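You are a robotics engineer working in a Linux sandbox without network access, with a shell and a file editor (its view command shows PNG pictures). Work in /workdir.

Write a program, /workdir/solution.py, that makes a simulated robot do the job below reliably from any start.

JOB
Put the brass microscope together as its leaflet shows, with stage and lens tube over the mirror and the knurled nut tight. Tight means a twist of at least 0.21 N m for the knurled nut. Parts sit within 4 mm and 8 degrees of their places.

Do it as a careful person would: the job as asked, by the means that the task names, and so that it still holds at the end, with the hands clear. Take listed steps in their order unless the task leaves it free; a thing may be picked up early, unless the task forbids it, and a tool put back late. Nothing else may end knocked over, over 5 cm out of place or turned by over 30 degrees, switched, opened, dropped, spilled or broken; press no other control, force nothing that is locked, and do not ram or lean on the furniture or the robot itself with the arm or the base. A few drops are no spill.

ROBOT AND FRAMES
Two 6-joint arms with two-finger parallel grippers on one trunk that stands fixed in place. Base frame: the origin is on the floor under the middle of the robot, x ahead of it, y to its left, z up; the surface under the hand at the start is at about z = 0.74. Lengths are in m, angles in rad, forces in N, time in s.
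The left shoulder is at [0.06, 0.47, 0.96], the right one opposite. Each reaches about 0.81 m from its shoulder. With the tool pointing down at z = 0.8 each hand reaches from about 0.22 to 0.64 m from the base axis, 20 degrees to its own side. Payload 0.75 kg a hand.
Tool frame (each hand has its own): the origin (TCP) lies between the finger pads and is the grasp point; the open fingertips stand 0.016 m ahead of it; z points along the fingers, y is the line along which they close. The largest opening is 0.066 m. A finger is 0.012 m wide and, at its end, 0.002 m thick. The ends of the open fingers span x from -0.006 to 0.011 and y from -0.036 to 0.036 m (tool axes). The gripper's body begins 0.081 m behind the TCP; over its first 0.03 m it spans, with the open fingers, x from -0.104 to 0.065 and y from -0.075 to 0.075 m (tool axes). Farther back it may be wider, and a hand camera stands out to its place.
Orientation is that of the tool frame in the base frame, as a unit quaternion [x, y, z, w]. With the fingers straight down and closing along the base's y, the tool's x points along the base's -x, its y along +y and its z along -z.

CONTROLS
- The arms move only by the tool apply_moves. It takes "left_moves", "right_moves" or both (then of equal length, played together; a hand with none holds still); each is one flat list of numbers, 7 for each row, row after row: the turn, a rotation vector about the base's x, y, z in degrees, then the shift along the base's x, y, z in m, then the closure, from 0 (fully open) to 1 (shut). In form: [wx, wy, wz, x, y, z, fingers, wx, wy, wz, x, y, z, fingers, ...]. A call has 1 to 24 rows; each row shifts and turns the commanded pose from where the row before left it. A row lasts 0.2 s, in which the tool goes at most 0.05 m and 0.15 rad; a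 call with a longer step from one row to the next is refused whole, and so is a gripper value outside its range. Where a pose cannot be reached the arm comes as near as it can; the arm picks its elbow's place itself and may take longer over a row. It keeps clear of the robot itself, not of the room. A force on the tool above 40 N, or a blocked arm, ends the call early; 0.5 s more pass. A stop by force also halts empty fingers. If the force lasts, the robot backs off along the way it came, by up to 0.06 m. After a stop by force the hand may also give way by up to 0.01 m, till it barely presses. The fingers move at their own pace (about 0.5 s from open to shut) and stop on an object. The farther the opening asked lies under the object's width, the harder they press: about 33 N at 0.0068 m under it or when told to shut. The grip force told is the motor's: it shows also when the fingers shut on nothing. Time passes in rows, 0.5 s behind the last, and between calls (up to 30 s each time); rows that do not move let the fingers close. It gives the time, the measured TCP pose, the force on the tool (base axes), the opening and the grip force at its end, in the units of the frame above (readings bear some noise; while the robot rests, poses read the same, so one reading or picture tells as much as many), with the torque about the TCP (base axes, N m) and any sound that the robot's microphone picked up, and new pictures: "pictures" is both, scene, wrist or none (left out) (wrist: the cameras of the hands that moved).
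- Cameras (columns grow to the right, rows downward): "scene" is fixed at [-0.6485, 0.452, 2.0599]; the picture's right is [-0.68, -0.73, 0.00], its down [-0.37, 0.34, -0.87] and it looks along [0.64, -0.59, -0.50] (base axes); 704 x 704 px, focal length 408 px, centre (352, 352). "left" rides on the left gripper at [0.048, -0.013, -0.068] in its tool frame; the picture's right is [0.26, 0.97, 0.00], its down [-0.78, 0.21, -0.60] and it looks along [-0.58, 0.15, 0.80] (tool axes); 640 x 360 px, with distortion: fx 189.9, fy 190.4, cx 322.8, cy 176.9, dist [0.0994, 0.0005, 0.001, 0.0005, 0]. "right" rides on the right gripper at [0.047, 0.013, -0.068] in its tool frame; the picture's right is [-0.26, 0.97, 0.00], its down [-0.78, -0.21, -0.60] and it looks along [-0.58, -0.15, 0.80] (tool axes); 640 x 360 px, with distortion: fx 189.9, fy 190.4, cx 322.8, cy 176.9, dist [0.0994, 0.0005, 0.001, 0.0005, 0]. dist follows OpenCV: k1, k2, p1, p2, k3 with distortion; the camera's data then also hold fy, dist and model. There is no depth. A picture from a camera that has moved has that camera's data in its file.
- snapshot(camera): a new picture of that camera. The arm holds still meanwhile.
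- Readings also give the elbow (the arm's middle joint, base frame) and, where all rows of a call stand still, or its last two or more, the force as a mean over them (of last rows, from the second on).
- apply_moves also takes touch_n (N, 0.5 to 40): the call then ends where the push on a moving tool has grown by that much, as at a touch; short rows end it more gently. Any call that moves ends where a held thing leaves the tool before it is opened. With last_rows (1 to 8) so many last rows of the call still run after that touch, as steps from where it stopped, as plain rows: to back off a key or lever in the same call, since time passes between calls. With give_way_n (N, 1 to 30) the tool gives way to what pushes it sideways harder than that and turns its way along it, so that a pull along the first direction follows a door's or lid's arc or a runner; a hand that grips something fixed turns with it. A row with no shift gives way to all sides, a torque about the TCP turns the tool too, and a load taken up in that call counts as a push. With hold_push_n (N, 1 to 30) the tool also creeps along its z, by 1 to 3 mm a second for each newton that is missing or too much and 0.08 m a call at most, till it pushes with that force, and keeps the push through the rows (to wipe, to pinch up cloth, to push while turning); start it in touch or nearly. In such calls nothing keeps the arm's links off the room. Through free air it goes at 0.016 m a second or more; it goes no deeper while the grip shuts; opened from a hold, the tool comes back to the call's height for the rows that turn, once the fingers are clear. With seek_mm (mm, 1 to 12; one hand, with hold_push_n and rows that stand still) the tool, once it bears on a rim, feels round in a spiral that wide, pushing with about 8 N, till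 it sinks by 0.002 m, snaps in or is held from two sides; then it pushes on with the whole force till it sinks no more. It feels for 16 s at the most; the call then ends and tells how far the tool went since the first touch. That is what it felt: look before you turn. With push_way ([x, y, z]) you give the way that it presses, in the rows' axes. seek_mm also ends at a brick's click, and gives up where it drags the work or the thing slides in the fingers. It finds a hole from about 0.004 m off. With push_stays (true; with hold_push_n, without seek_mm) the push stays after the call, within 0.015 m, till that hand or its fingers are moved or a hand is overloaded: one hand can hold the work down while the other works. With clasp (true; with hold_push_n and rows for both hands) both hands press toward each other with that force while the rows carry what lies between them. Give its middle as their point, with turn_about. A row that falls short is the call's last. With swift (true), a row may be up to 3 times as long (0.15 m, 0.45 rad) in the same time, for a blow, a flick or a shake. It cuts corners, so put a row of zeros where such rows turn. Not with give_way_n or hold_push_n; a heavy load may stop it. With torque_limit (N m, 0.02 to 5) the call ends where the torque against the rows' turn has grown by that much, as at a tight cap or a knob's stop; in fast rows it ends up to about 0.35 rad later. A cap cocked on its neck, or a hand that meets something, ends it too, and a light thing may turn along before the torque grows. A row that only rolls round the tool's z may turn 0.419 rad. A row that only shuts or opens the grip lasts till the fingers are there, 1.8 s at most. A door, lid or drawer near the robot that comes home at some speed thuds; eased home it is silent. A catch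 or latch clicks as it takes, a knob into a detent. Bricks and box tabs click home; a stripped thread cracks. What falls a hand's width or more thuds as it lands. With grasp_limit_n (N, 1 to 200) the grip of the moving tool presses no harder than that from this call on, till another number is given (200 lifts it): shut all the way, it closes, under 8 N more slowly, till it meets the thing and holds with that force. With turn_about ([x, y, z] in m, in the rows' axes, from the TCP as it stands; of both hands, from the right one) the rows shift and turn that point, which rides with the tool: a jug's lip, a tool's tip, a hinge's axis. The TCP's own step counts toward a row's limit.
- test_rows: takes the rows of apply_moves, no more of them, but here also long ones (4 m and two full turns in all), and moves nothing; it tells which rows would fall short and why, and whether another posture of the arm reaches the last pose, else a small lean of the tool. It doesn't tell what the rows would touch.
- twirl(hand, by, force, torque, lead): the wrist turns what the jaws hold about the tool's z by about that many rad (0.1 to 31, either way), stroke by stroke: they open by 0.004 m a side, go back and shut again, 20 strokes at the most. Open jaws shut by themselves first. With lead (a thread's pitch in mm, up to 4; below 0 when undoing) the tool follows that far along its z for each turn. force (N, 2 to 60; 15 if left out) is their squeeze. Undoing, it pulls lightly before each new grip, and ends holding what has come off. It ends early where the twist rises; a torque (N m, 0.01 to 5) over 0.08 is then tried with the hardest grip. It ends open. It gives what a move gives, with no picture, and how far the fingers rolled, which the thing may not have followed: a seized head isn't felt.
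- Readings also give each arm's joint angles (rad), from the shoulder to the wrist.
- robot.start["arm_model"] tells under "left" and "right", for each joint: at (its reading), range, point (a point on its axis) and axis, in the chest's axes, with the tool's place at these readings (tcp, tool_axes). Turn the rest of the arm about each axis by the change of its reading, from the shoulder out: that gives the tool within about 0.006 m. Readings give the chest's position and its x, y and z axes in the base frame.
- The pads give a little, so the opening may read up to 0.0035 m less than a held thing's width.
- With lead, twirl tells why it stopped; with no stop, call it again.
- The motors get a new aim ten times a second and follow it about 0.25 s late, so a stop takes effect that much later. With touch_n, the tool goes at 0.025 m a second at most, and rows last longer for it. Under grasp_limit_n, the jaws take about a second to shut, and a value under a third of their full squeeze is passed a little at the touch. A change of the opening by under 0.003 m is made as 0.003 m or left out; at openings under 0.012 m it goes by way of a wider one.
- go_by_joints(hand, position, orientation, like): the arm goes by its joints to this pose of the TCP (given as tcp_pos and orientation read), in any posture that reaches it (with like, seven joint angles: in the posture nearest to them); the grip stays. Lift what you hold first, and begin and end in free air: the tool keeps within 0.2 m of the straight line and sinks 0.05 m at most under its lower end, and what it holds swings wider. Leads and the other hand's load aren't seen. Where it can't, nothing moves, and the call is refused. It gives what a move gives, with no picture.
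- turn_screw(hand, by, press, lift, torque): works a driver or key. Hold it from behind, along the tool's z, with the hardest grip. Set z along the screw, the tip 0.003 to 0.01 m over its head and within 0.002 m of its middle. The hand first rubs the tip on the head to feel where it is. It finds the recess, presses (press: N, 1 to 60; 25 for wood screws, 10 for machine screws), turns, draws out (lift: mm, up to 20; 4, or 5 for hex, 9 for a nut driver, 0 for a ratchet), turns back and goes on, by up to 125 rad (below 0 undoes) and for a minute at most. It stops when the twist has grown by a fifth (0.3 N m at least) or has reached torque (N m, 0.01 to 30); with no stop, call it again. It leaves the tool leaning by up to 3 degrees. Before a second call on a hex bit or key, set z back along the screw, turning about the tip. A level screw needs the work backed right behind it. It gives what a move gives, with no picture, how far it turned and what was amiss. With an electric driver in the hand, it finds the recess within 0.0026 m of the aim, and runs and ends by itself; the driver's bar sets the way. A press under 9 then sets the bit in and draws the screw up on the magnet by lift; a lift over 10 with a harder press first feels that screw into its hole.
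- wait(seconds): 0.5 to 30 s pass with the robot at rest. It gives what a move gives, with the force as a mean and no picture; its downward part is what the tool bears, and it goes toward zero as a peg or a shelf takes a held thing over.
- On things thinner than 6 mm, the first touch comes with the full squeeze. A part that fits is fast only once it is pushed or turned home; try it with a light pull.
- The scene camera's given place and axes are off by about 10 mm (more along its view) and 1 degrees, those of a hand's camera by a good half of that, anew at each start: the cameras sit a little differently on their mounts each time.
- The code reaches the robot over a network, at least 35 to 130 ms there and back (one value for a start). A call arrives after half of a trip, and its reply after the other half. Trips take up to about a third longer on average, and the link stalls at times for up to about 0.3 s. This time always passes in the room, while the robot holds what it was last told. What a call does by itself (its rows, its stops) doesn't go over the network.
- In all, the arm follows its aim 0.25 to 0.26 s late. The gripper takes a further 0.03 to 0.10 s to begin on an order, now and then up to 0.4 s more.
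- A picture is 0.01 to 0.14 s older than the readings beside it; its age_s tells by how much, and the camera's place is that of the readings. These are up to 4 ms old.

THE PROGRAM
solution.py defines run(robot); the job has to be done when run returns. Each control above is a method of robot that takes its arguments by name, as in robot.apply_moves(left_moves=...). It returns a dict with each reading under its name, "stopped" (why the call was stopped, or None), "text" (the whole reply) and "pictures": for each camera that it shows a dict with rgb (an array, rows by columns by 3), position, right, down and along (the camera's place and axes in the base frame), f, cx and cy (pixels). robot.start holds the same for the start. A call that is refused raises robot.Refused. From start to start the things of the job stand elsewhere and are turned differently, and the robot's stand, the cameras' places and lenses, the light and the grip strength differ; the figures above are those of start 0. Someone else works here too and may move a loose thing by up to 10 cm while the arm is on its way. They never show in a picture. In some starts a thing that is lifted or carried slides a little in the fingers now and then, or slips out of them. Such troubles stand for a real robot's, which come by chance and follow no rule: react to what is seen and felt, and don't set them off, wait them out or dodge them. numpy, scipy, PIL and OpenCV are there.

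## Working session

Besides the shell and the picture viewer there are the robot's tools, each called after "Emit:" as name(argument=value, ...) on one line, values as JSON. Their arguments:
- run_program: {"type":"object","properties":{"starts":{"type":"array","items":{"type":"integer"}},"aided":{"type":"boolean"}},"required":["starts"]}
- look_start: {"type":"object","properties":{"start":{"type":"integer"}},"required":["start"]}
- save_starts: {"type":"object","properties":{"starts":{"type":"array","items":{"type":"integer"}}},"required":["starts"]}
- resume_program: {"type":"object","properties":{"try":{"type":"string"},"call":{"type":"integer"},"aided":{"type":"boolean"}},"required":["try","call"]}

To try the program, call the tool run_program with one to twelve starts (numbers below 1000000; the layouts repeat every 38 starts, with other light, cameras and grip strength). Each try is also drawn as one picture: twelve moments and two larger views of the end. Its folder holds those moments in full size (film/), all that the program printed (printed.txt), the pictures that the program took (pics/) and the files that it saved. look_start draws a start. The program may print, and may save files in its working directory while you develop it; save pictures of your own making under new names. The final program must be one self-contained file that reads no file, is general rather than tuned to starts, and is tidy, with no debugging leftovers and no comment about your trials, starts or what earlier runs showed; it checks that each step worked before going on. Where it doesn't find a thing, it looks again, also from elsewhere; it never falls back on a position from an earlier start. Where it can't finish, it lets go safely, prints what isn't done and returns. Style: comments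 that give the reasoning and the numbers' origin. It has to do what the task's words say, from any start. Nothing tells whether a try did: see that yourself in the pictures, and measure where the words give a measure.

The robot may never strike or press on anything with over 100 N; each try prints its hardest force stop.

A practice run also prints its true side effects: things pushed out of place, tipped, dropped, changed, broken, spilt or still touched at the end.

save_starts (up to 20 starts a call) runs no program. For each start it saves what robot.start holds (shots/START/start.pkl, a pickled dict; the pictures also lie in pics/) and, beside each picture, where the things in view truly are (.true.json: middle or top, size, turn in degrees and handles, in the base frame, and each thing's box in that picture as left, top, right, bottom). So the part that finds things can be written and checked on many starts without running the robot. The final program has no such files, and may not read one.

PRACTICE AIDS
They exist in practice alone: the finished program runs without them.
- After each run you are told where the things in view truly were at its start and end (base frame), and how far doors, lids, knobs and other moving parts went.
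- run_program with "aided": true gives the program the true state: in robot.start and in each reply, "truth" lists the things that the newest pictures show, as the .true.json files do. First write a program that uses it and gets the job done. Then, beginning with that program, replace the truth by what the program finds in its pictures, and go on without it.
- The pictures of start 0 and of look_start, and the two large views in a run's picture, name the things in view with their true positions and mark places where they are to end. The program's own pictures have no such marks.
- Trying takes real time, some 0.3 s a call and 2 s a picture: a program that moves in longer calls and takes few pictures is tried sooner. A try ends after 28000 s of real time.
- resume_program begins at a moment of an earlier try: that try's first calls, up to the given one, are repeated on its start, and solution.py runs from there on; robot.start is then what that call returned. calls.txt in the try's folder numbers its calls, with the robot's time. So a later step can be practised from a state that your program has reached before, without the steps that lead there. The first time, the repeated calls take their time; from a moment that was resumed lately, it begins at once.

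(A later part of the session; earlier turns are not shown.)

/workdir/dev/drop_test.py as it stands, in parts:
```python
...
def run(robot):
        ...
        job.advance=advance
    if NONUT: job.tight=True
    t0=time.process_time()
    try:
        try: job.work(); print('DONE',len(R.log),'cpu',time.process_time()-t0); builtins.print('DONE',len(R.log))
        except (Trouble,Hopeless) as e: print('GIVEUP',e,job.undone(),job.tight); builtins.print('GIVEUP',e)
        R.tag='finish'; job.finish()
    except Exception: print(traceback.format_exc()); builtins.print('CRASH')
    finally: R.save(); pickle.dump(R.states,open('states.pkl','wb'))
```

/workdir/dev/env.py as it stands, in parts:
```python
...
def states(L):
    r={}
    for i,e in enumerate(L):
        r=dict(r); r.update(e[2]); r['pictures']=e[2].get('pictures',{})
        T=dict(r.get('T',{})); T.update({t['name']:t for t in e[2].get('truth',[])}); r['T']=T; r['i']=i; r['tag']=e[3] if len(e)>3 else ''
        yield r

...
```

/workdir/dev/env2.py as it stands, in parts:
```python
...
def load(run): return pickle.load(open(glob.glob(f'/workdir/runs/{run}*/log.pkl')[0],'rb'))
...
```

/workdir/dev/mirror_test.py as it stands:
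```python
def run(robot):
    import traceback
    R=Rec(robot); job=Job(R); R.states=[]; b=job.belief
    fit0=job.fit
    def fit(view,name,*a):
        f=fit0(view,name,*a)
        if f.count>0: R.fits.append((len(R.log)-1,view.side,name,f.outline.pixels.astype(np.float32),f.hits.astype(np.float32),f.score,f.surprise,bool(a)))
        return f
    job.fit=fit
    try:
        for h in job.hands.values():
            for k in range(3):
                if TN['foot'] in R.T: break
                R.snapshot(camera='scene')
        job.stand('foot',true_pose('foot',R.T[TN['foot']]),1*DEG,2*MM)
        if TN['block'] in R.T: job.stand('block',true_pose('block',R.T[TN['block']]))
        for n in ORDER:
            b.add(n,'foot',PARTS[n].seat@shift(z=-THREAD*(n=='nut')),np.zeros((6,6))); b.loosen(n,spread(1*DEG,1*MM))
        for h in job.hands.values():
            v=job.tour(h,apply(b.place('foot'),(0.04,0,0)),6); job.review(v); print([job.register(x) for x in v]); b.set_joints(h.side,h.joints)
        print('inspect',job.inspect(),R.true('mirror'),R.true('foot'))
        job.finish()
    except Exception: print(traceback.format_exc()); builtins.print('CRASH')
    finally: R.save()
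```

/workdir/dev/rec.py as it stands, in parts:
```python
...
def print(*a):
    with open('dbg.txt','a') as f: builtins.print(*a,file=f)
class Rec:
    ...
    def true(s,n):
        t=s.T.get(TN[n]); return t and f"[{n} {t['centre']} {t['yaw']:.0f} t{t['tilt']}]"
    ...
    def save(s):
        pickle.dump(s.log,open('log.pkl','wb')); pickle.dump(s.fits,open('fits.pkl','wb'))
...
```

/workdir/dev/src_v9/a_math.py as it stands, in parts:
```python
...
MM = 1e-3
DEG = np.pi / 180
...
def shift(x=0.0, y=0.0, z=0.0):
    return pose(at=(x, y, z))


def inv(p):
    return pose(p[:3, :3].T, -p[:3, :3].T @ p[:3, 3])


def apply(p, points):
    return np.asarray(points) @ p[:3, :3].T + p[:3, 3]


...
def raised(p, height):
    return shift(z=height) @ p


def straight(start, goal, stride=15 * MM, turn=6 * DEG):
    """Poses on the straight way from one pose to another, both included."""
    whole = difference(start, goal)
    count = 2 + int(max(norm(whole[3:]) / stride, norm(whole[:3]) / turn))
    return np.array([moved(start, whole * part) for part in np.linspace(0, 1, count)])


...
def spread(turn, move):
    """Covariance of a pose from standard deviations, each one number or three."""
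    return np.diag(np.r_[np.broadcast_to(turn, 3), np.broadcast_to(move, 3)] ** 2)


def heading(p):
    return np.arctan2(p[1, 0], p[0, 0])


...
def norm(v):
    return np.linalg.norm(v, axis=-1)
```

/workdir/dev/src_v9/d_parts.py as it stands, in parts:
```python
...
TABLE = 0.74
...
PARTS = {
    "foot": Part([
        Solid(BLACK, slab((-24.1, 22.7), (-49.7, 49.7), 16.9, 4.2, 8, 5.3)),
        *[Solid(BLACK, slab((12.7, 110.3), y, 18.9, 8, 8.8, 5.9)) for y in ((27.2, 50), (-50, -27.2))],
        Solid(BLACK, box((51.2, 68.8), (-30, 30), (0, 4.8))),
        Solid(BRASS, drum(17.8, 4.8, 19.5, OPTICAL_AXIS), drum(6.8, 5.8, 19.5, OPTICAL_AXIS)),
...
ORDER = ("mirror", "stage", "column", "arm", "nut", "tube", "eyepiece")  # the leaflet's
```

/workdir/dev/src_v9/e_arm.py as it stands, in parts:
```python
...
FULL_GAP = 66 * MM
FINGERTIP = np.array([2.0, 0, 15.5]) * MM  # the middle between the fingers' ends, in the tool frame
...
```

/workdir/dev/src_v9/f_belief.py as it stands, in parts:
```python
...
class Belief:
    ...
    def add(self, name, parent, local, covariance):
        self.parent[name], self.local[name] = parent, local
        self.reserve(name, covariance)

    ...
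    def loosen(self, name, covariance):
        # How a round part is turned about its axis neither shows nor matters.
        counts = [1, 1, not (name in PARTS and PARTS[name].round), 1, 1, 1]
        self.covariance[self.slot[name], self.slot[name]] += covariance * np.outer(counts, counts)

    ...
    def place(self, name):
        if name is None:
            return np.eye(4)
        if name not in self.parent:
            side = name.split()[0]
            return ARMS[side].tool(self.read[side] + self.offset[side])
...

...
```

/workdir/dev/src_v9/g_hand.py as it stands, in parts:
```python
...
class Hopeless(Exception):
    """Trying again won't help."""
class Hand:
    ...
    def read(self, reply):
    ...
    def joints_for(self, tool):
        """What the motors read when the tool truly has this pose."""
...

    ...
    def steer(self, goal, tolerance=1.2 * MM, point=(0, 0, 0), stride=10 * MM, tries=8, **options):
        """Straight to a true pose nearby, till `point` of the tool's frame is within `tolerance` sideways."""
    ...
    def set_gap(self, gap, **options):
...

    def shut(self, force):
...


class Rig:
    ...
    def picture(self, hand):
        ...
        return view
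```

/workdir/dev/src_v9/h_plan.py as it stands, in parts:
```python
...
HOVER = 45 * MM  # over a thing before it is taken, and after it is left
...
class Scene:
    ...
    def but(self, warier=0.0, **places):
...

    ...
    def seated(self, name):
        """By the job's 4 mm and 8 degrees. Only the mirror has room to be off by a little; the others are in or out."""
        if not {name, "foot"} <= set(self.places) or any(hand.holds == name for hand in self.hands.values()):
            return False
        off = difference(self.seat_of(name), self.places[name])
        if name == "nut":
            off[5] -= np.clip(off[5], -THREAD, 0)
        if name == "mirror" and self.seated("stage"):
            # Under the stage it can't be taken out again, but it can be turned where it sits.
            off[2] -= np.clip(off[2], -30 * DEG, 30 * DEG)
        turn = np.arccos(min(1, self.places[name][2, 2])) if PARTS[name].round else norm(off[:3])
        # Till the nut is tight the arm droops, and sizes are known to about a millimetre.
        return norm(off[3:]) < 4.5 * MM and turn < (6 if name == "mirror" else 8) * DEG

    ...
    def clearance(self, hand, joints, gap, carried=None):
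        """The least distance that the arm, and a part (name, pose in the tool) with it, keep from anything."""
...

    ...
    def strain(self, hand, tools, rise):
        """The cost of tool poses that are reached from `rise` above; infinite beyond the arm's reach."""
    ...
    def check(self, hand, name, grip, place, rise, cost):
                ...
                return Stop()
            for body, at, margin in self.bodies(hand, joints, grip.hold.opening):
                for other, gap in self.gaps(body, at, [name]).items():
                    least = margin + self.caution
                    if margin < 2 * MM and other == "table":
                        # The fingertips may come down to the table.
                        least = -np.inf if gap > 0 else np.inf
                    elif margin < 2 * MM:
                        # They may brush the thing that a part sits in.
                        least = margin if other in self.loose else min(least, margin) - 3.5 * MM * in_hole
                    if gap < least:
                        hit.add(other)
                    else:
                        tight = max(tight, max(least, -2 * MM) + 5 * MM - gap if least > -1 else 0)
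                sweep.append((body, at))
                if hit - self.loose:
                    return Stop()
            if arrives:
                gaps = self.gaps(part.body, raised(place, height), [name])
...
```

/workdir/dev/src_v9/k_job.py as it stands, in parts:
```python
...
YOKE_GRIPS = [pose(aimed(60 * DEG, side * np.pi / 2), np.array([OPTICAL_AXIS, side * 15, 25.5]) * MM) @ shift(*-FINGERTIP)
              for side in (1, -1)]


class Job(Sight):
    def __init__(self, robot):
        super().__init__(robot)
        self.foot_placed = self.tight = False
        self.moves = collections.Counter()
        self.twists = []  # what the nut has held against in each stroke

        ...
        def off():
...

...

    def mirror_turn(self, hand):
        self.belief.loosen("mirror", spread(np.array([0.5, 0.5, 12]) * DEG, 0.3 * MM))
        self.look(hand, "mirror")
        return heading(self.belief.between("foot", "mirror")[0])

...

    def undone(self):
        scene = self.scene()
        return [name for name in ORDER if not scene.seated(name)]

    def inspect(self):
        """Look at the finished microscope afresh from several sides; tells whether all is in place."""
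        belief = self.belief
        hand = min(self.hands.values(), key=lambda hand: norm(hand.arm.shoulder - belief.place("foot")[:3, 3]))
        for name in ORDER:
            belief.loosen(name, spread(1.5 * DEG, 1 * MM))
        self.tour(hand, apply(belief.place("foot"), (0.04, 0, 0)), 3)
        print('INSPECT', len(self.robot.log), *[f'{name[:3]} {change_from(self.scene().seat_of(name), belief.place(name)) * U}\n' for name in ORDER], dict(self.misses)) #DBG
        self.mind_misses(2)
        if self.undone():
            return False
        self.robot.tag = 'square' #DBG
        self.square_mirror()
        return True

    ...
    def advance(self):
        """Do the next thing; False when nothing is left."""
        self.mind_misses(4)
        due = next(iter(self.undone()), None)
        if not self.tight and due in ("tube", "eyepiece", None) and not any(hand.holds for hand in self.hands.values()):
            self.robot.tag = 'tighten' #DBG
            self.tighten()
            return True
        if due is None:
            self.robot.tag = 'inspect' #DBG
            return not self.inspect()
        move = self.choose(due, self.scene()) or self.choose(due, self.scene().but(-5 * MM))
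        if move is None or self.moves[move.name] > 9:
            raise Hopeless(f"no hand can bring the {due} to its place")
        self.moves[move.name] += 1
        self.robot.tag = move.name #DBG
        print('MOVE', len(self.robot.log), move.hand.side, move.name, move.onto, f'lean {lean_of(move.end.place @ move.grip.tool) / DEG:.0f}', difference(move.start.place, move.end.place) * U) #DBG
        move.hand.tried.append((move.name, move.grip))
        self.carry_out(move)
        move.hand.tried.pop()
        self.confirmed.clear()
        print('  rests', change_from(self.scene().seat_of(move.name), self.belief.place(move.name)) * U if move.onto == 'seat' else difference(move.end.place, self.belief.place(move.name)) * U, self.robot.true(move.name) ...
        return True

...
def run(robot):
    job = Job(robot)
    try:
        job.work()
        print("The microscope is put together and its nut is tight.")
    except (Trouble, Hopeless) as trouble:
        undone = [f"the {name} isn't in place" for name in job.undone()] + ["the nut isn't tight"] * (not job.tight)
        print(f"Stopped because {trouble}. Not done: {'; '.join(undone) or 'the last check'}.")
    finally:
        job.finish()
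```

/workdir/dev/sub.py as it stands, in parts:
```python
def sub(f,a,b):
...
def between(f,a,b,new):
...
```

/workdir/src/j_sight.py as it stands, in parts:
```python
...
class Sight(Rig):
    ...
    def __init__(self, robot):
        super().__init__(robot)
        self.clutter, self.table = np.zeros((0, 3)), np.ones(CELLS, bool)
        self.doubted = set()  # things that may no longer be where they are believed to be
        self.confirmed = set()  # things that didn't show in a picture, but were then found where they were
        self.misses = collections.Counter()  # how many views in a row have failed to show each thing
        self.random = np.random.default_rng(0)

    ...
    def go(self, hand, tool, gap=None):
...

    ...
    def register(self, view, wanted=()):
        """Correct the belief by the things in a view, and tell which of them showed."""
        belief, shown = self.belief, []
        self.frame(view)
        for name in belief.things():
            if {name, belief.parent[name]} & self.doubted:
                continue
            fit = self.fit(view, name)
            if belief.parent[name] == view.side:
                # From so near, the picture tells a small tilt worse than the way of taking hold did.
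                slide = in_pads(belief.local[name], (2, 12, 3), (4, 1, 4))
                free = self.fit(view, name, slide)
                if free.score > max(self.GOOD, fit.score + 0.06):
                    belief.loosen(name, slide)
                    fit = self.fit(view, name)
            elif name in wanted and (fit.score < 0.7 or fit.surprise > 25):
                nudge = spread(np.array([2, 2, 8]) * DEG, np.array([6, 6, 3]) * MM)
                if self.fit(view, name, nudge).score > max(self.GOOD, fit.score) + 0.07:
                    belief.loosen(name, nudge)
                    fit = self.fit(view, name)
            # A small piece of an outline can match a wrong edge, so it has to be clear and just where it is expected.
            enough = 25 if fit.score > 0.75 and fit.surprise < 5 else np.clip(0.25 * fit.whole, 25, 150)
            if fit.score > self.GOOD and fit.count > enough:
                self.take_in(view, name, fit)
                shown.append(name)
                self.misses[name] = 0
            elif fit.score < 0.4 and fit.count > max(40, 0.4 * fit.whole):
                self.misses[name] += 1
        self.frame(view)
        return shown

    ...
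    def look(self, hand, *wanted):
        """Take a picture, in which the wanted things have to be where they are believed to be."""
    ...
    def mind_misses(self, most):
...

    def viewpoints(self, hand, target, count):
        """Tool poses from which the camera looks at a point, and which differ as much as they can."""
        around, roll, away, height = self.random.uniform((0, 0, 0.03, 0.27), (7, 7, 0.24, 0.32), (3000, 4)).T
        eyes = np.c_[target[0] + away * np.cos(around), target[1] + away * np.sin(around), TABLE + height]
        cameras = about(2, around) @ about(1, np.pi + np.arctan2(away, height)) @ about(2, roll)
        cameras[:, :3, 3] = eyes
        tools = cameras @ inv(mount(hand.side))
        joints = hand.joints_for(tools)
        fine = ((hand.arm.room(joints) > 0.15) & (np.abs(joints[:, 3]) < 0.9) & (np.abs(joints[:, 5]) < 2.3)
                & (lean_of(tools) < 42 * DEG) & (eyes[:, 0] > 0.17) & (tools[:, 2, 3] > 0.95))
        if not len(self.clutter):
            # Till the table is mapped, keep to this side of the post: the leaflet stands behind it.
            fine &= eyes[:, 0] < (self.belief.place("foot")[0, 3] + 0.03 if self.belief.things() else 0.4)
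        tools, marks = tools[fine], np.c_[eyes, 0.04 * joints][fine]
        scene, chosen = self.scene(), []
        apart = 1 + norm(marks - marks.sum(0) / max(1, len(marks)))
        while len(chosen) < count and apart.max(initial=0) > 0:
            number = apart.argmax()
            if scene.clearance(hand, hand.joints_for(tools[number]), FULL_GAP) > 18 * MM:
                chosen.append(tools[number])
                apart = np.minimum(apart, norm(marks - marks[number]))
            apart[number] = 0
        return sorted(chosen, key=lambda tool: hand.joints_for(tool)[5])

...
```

```bash
cd /workdir; export OMP_NUM_THREADS=1 OPENBLAS_NUM_THREADS=1; python3 - <<'E'
exec(open('dev/sub.py').read())
sub('src/h_plan.py','''        if name == "mirror" and self.seated("stage"):
            # Under the stage it can't be taken out again, but it can be turned where it sits.
            off[2] -= np.clip(off[2], -30 * DEG, 30 * DEG)
''','')
sub('src/h_plan.py','''                        # They may brush the thing that a part sits in.
                        least = margin if other in self.loose else min(least, margin) - 3.5 * MM * in_hole
''','''                        # They may brush the foot or the block where a part sits in it.
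                        least = margin if other in self.loose else min(least, margin) - 3.5 * MM * (in_hole and other in ("foot", "block"))
''')
sub('src/j_sight.py','''        self.confirmed = set()''','''        self.covered = set()  # things that hardly show, and that can't leave their place
        self.confirmed = set()''')
sub('src/j_sight.py','''            if {name, belief.parent[name]} & self.doubted:
                continue
            fit = self.fit(view, name)
''','''            if {name, belief.parent[name]} & self.doubted or name in self.covered:
                continue
            # The mirror's thin brass hardly stands out from the block.
            fit, good = self.fit(view, name), self.GOOD - 0.1 * (name == "mirror")
''')
sub('src/j_sight.py','''            if fit.score > self.GOOD and fit.count > enough:''','''            if fit.score > good and fit.count > enough:''')
sub('src/j_sight.py','''            elif fit.score < 0.4 and fit.count''','''            elif fit.score < good - 0.15 and fit.count''')
between('src/j_sight.py','''    def viewpoints(''','''        eyes = np.c_[''','''    def viewpoints(self, hand, target, count, bearings=(0, 7), distances=(0.03, 0.24), heights=(0.27, 0.32)):
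        """Tool poses from which the camera looks at a point, and which differ as much as they can."""
        around, roll, away, height = self.random.uniform(*np.transpose([bearings, (0, 7), distances, heights]), (3000, 4)).T
''')
sub('src/j_sight.py','''(tools[:, 2, 3] > 0.95))''','''(tools[:, 2, 3] > TABLE + heights[0] - 0.06))''')
between('src/k_job.py','''    def mirror_turn(self''','''    def undone(self''','''    def mirror_turn(self):
        """How far the mirror is turned on its peg, by views in under the stage; None if they don't agree."""
        belief, turns = self.belief, []
        for hand in self.hands.values():
            foot = belief.place("foot")
            side = heading(foot) + np.sign(apply(inv(foot), hand.arm.shoulder)[1]) * np.radians([45, 115])
            for tool in self.viewpoints(hand, apply(foot, PARTS["mirror"].seat[:3, 3]), 3, np.sort(side), (0.15, 0.2), (0.14, 0.18)):
                self.go(hand, tool, FULL_GAP)
                view = self.picture(hand)
                if self.register(view):
                    fit = self.fit(view, "mirror", spread(np.array([0.5, 0.5, 12]) * DEG, 0.2 * MM))
                    print('     side view', len(self.robot.log), hand.side, f'{fit.score:.2f} {fit.count} {heading(inv(belief.place("foot")) @ view.camera @ fit.place) / DEG:.1f}', self.robot.true('mirror'), self.robot.true('foot')) #DBG
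                    if fit.score > self.GOOD and fit.count > 50:
                        turns.append(heading(inv(belief.place("foot")) @ view.camera @ fit.place))
        if len(turns) > 1 and np.sum(np.abs(turns - np.median(turns)) < 3 * DEG) > len(turns) / 2:
            return np.median(turns)
        return None

    def pinch_yoke(self, error):
        """Pinch one upright of the mirror's yoke into line; `error` is the turn that such a pinch is expected to leave."""
        belief, scene, back = self.belief, self.scene().but(mirror=shift(z=-1)), shift(z=-50 * MM)
        choices = [(scene.strain(hand, belief.place("foot") @ grip @ back, HOVER), hand, grip)
                   for hand in self.hands.values() for grip in YOKE_GRIPS
                   if all(scene.clearance(hand, hand.joints_for(tool), YOKE_OPENING) > 2 * MM
                          for tool in straight(belief.place("foot") @ grip, belief.place("foot") @ grip @ back))]
        cost, hand, grip = min(choices, key=lambda choice: choice[0], default=(np.inf, None, None))
        if cost == np.inf:
            raise Hopeless("no hand reaches the mirror to turn it back")
        # The upright stands 18.3 mm from the peg.
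        grip = shift(18.3 * MM * error * np.sign(grip[1, 3])) @ grip
        self.go(hand, raised(belief.place("foot") @ grip @ back, 5 * MM), YOKE_OPENING)
        try:
            for short in (back, shift(z=-20 * MM)):
                self.look(hand)
                hand.steer(belief.place("foot") @ grip @ short, 2 * MM, stride=6 * MM)
            self.look(hand)
            if norm(hand.steer(belief.place("foot") @ grip, 0.8 * MM, FINGERTIP, 5 * MM)) < 5 * MM:
                hand.shut(8)
        finally:
            hand.set_gap(YOKE_OPENING)
            hand.steer(belief.place("foot") @ grip @ back, 3 * MM, stride=6 * MM)

    def square_mirror(self):
        """A jolt can turn the mirror on its peg. Tells whether it was seen to stand right."""
        turn, error = self.mirror_turn(), 0
        for _ in range(4):
            if turn is None or abs(turn) < 4.5 * DEG:
                break
            self.pinch_yoke(error)
            turn = self.mirror_turn()
            error += 0.6 * np.clip(turn or 0, -8 * DEG, 8 * DEG)
        print('   mirror turn', len(self.robot.log), turn and turn / DEG, self.robot.true('mirror'), self.robot.true('foot')) #DBG
        return turn is not None and abs(turn) < 8 * DEG

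''')
sub('src/k_job.py','''              for side in (1, -1)]
''','''              for side in (1, -1)]
YOKE_OPENING = 32 * MM  # an upright is 11.4 mm wide, and 20 degrees take it 6 mm aside
''')
sub('src/k_job.py','''        self.square_mirror()
        return True''','''        self.mirror_seen = self.square_mirror()
        return True''')
sub('src/k_job.py','self.foot_placed = self.tight = False','self.foot_placed = self.tight = self.mirror_seen = False')
sub('src/k_job.py','''        self.mind_misses(4)
        due =''','''        self.mind_misses(4)
        if not self.covered and self.scene().seated("stage"):
            # From now on the mirror can only turn on its peg; that is seen to last.
            self.covered.add("mirror")
            self.misses["mirror"] = 0
            self.belief.add("mirror", "foot", PARTS["mirror"].seat, np.zeros((6, 6)))
        due =''')
sub('src/k_job.py','''        for name in ORDER:
            belief.loosen(name, spread(1.5 * DEG, 1 * MM))''','''        for name in ORDER[1:]:
            belief.loosen(name, spread(1.5 * DEG, 1 * MM))''')
sub('src/k_job.py','''        print("The microscope is put together and its nut is tight.")
''','''        print("The microscope is put together and its nut is tight.")
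        if not job.mirror_seen:
            print("The mirror wasn't seen to stand square under the stage.")
''')
sub('dev/mirror_test.py',"b.loosen(n,spread(1*DEG,1*MM))","b.loosen(n,spread(1*DEG,1*MM)*(n!='mirror'))\n        job.covered.add('mirror'); R.states=[]; reg0=job.register\n        def register(view,*a):\n            out=reg0(view,*a); R.states.append((len(R.log)-1,view.side,view.gap,{n:b.place(n) for n in b.parent},dict(b.parent),out,dict(R.T))); return out\n        job.register=register")
sub('dev/mirror_test.py',"finally: R.save()","finally: R.save(); pickle.dump(R.states,open('states.pkl','wb'))")
E
sh dev/build.sh mirror_test; tail -3 runs/033_start16/calls.txt | cut -c1-150; cat dev/plansim.py
```

```text
2560 solution.py
1564 2154.8 s apply_moves
1565 2160.3 s apply_moves
1566 2161.3 s apply_moves
exec(open('/workdir/dev/env2.py').read())
def truth_of(s):
    T={}
    for c in ('scene','left','right'):
        for t in json.load(open(f'/workdir/shots/{s}/pics/000_{c}.true.json'))['things']: T[t['name']]=t
    return T
class Fake:
    def __init__(s,start): s.start=start
def world(s):
    T=truth_of(s); P={n:true_pose(n,T[TN[n]]) for n in PARTS if TN[n] in T}
    if np.dot(P['block'][:3,0],P['mirror'][:3,3]-P['block'][:3,3])<0: P['block']=P['block']@about(2,np.pi)
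    F=P['foot']@shift(0.043)
    g=CORNER+CELL*np.stack(np.meshgrid(*[np.arange(n) for n in CELLS],indexing='ij'),-1)
    loc=apply(inv(F),np.dstack([g,np.full(g.shape[:2],TABLE)]))
    table=(loc[...,0]<0.235)&(loc[...,0]>-0.19)&(loc[...,1]>-0.285)&(loc[...,1]<0.37)
    cl=[apply(F,(-0.2-0.36*z,y,z)) for y in np.arange(-0.21,0.22,0.01) for z in np.arange(0,0.27,0.01)]
    cl+=[apply(F,(x,0.385,z)) for x in np.arange(-0.17,-0.04,0.01) for z in np.arange(0,0.15,0.01)]
    return P,np.array(cl),table

def simulate(s,seed=0):
    t0=time.time(); rig=Rig(Fake(shot(0))); out=[]; cnt=collections.Counter(); foot_ok=False
    if s>=1000: P,table,cl=pickle.load(open(sorted(glob.glob(f'/tmp/scene_*_start{s-1000}.pkl'))[-1],'rb'))
    else: P,cl,table=world(s)
    rng=np.random.default_rng(seed*100+s)
    for n in ORDER:
        if n not in P or (seed and n!='mirror' and rng.random()<0.3):
            base=P.get(n,pose(None,(0.35,P['foot'][1,3]-0.2,TABLE)))
            for k in range(100):
                T=shift(*rng.uniform(-0.07,0.07,2))@base@about(2,rng.uniform(-1,1)); pts=apply(T,PARTS[n].points)
                if table[cells_of(pts)].all() and distance_map(np.vstack([cl]+[apply(P[o],PARTS[o].points) for o in P if o!=n]))[cells_of(pts)].min()>0.015: P[n]=T; break
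    try:
      for k in range(25):
        S=Scene(rig.hands,dict(P),cl,table)
        m=None
        if not foot_ok:
            m=S.plan_foot()
            if m is None: foot_ok=True
        if m is None:
            n=next((n for n in ORDER if not S.seated(n)),None)
            if n is None: break
            m=S.plan(n)
            if m is None: out.append('DARE'); S=S.but(-5*MM); m=S.plan(n)
            if m is None: out.append('NOPLAN '+n); P[n]=S.seat_of(n); continue
        want=m; m=S.with_foresight(m,[x for x in ORDER if cnt[x]<3])
        if m is None: out.append(f'BLOCKED {want.name} by {want.blockers}'); break
        cnt[m.name]+=1; d=difference(P[m.name],m.end.place); P[m.name]=m.end.place; final=m.name!='foot' and Scene(rig.hands,P,cl,table).seated(m.name); T=m.end.place@m.grip.tool
        out.append(f"{m.hand.side[0].upper()}:{m.name[:3]}{'' if final or m.name=='foot' else '>'+m.onto}{'~'*int(np.ceil(m.grip.hold.risk))}/{lean_of(T)/DEG:.0f}{'^' if T[2,0]>0.01 else ''}"+(f'({d[3]*100:.0f},{d[4]*100:.0f},{d[2]/DEG:.0f},ax{abs(T[0,1]):.1f})' if m.name=='foot' else ''))
      else: out.append('LOOP')
    except Trouble as e: out.append('TROUBLE '+str(e))
    print(s,f'{time.time()-t0:.0f}s',' '.join(out),flush=True)
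if __name__=='__main__':
    for a in sys.argv[1:]: simulate(*map(int,a.split('.')))
```

Emit:
resume_program(try="033_start16", call=1566, aided=true)

```text
start 16: the program ran to its end; ended at 2162 s after 6 calls; force stops 1, the hardest at 47 N; side effects: none; picture: runs/034_start16/film.png
truly, at the start (base frame, m): swivel mirror middle [0.453, -0.133, 0.784], turned -51.0 degrees; microscope stage middle [0.306, 0.129, 0.749], turned -122.0 degrees; brass column middle [0.358, -0.196, 0.757], turned -149.0 degrees; microscope arm middle [0.464, 0.208, 0.752], turned -13.0 degrees; lens tube middle [0.599, 0.04, 0.795], turned -14.0 degrees; knurled nut middle [0.362, -0.1, 0.747], turned 96.0 degrees; microscope foot middle [0.463, 0.035, 0.814], turned -90.0 degrees; red plug middle [0.424, -0.347, 0.747], turned 0.0 degrees; green plug middle [0.269, -0.357, 0.747], turned 0.0 degrees; optics block middle [0.504, -0.111, 0.757], turned -66.0 degrees; yellow plug middle [0.319, -0.402, 0.747], turned 0.0 degrees; blue plug middle [0.374, -0.407, 0.747], turned 0.0 degrees; microscope leaflet middle [0.754, 0.107, 0.873], turned -89.0 degrees
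truly, at the end (base frame, m): swivel mirror middle [0.328, 0.036, 0.77], turned -111.0 degrees; microscope stage middle [0.349, 0.038, 0.813], turned -87.0 degrees; brass column middle [0.389, 0.04, 0.839], turned -61.0 degrees; microscope arm middle [0.357, 0.038, 0.868], turned -87.0 degrees; lens tube middle [0.329, 0.036, 0.879], turned -116.0 degrees; black eyepiece middle [0.329, 0.037, 0.931], turned 82.0 degrees; knurled nut middle [0.389, 0.04, 0.881], turned -12.0 degrees; yellow plug middle [0.319, -0.402, 0.747], turned 0.0 degrees; green plug middle [0.269, -0.357, 0.747], turned 0.0 degrees; blue plug middle [0.374, -0.407, 0.747], turned 0.0 degrees; red plug middle [0.424, -0.347, 0.747], turned 0.0 degrees; telegraph set middle [0.572, -0.615, 0.813], turned -90.0 degrees
CRASH
```

```bash
cd /workdir; cat runs/034_start16/dbg.txt | tail; cat runs/034_start16/calls.txt | tail -4; tail -c 600 solution.py; python3 - <<'E'
import pickle
L=pickle.load(open('/workdir/runs/034_start16/log.pkl','rb'))
for e in L: print(e[0],[t['name'] for t in e[2].get('truth',[])])
E
```

```text
Traceback (most recent call last):
  File "solution.py", line 2547, in run
    job.stand('foot',true_pose('foot',R.T[TN['foot']]),1*DEG,2*MM)
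                                      ~~~^^^^^^^^^^^^
KeyError: 'microscope foot'

1569 2161.7 s snapshot
1570 2161.8 s snapshot
1571 2161.9 s snapshot
1572 2162.1 s snapshot
      out=reg0(view,*a); R.states.append((len(R.log)-1,view.side,view.gap,{n:b.place(n) for n in b.parent},dict(b.parent),out,dict(R.T))); return out
        job.register=register
        for h in job.hands.values():
            v=job.tour(h,apply(b.place('foot'),(0.04,0,0)),6); job.review(v); print([job.register(x) for x in v]); b.set_joints(h.side,h.joints)
        print('inspect',job.inspect(),R.true('mirror'),R.true('foot'))
        job.finish()
    except Exception: print(traceback.format_exc()); builtins.print('CRASH')
    finally: R.save(); pickle.dump(R.states,open('states.pkl','wb'))
start ['swivel mirror', 'microscope stage', 'brass column', 'microscope arm', 'lens tube', 'knurled nut', 'yellow plug', 'green plug', 'blue plug', 'red plug', 'telegraph set']
snapshot ['swivel mirror', 'microscope stage', 'brass column', 'microscope arm', 'lens tube', 'black eyepiece', 'knurled nut', 'yellow plug', 'green plug', 'blue plug', 'red plug', 'telegraph set']
snapshot ['swivel mirror', 'microscope stage', 'brass column', 'microscope arm', 'lens tube', 'black eyepiece', 'knurled nut', 'yellow plug', 'green plug', 'blue plug', 'red plug', 'telegraph set']
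snapshot ['swivel mirror', 'microscope stage', 'brass column', 'microscope arm', 'lens tube', 'black eyepiece', 'knurled nut', 'yellow plug', 'green plug', 'blue plug', 'red plug', 'telegraph set']
snapshot ['swivel mirror', 'microscope stage', 'brass column', 'microscope arm', 'lens tube', 'black eyepiece', 'knurled nut', 'yellow plug', 'green plug', 'blue plug', 'red plug', 'telegraph set']
snapshot ['swivel mirror', 'microscope stage', 'brass column', 'microscope arm', 'lens tube', 'black eyepiece', 'knurled nut', 'yellow plug', 'green plug', 'blue plug', 'red plug', 'telegraph set']
snapshot ['swivel mirror', 'microscope stage', 'brass column', 'microscope arm', 'lens tube', 'black eyepiece', 'knurled nut', 'yellow plug', 'green plug', 'blue plug', 'red plug', 'telegraph set']
```

```bash
cd /workdir; ls; ls src dev; wc -l src/*.py; cat dev/build.sh; cat dev/mirror_test.py; cat dev/rec.py
```

```text
dev
pics
runs
shots
solution.py
src
start0
dev:
P.json
Pnew.json
bench.py
build.sh
bundle.py
cache_views.py
calls.py
crop.py
crops.py
dims.py
drop_test.py
dropsim.py
e1.py
e10.py
e11.py
e12.py
e13.py
e14.py
e2.py
e3.py
e4.py
e5.py
e6.py
e7.py
e8.py
e9.py
env.py
env2.py
ins.py
kin.py
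layouts.py
lib0.py
lib1.py
logpics.py
main.py
maps.py
mirror_test.py
models.py
mont.py
myaw.py
offline.py
over.py
plansim.py
rec.py
refind.py
rep.sh
samples.npy
samples.py
scores.py
src_v1
src_v2
src_v3
src_v4
src_v5
src_v6
src_v7
src_v8
src_v9
strokes.py
sub.py
track.py
zoom.py

src:
a_math.py
b_solid.py
c_view.py
d_parts.py
e_arm.py
f_belief.py
g_hand.py
h_plan.py
i_find.py
j_sight.py
k_job.py
    98 src/a_math.py
   139 src/b_solid.py
   254 src/c_view.py
   133 src/d_parts.py
   115 src/e_arm.py
   116 src/f_belief.py
   237 src/g_hand.py
   448 src/h_plan.py
   147 src/i_find.py
   363 src/j_sight.py
   452 src/k_job.py
  2502 total
cd /workdir; cat src/[a-z]_*.py dev/rec.py dev/${1:-main}.py > solution.py; python3 -m py_compile solution.py && rm -rf __pycache__ && wc -l solution.py

def run(robot):
    import traceback
    R=Rec(robot); job=Job(R); R.states=[]; b=job.belief
    fit0=job.fit
    def fit(view,name,*a):
        f=fit0(view,name,*a)
        if f.count>0: R.fits.append((len(R.log)-1,view.side,name,f.outline.pixels.astype(np.float32),f.hits.astype(np.float32),f.score,f.surprise,bool(a)))
        return f
    job.fit=fit
    try:
        for h in job.hands.values():
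            for k in range(3):
                if TN['foot'] in R.T: break
                R.snapshot(camera='scene')
        job.stand('foot',true_pose('foot',R.T[TN['foot']]),1*DEG,2*MM)
        if TN['block'] in R.T: job.stand('block',true_pose('block',R.T[TN['block']]))
        for n in ORDER:
            b.add(n,'foot',PARTS[n].seat@shift(z=-THREAD*(n=='nut')),np.zeros((6,6))); b.loosen(n,spread(1*DEG,1*MM)*(n!='mirror'))
        job.covered.add('mirror'); R.states=[]; reg0=job.register
        def register(view,*a):
            out=reg0(view,*a); R.states.append((len(R.log)-1,view.side,view.gap,{n:b.place(n) for n in b.parent},dict(b.parent),out,dict(R.T))); return out
        job.register=register
        for h in job.hands.values():
            v=job.tour(h,apply(b.place('foot'),(0.04,0,0)),6); job.review(v); print([job.register(x) for x in v]); b.set_joints(h.side,h.joints)
        print('inspect',job.inspect(),R.true('mirror'),R.true('foot'))
        job.finish()
    except Exception: print(traceback.format_exc()); builtins.print('CRASH')
    finally: R.save(); pickle.dump(R.states,open('states.pkl','wb'))


# ---- development only
import pickle, time
TN={'foot':'microscope foot','stage':'microscope stage','column':'brass column','arm':'microscope arm','nut':'knurled nut','tube':'lens tube','eyepiece':'black eyepiece','mirror':'swivel mirror','block':'optics block'}
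np.set_printoptions(precision=2,suppress=True,linewidth=200)
U=np.array([57.3,57.3,57.3,1e3,1e3,1e3])
import builtins
def print(*a):
    with open('dbg.txt','a') as f: builtins.print(*a,file=f)
class Rec:
    def __init__(s,robot):
        s.robot=robot; s.start=robot.start; s.Refused=robot.Refused; s.log=[('start',{},robot.start,'')]; s.tag=''; s.T={}; s.note(robot.start); s.fits=[]; s.last=robot.start
    def true(s,n):
        t=s.T.get(TN[n]); return t and f"[{n} {t['centre']} {t['yaw']:.0f} t{t['tilt']}]"
    def note(s,r): s.T.update({t['name']:t for t in r.get('truth',[])})
    def __getattr__(s,name):
        def f(**kw):
            r=getattr(s.robot,name)(**kw); s.log.append((name,kw,r,s.tag)); s.note(r); s.last=r
            if r.get('sound'): print('   SOUND',len(s.log)-1,r['sound'])
            if r.get('stopped') or any('reach' in k for k in r): print('   STOP',len(s.log)-1,name,r.get('stopped'),[r[k] for k in r if 'reach' in k])
            return r
        return f
    def save(s):
        pickle.dump(s.log,open('log.pkl','wb')); pickle.dump(s.fits,open('fits.pkl','wb'))
def true_pose(name,t):
    off={'foot':43.1,'stage':39.6,'arm':32.1}.get(name,0)*MM
    c=np.array(t['centre']); c[2]=0.74 if name!='mirror' and abs(t['foot_top_z'][0]-0.74)<0.0015 else t['foot_top_z'][0]
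    return pose(rot(z=(t['yaw']-90)*DEG),c)@shift(-off)
```

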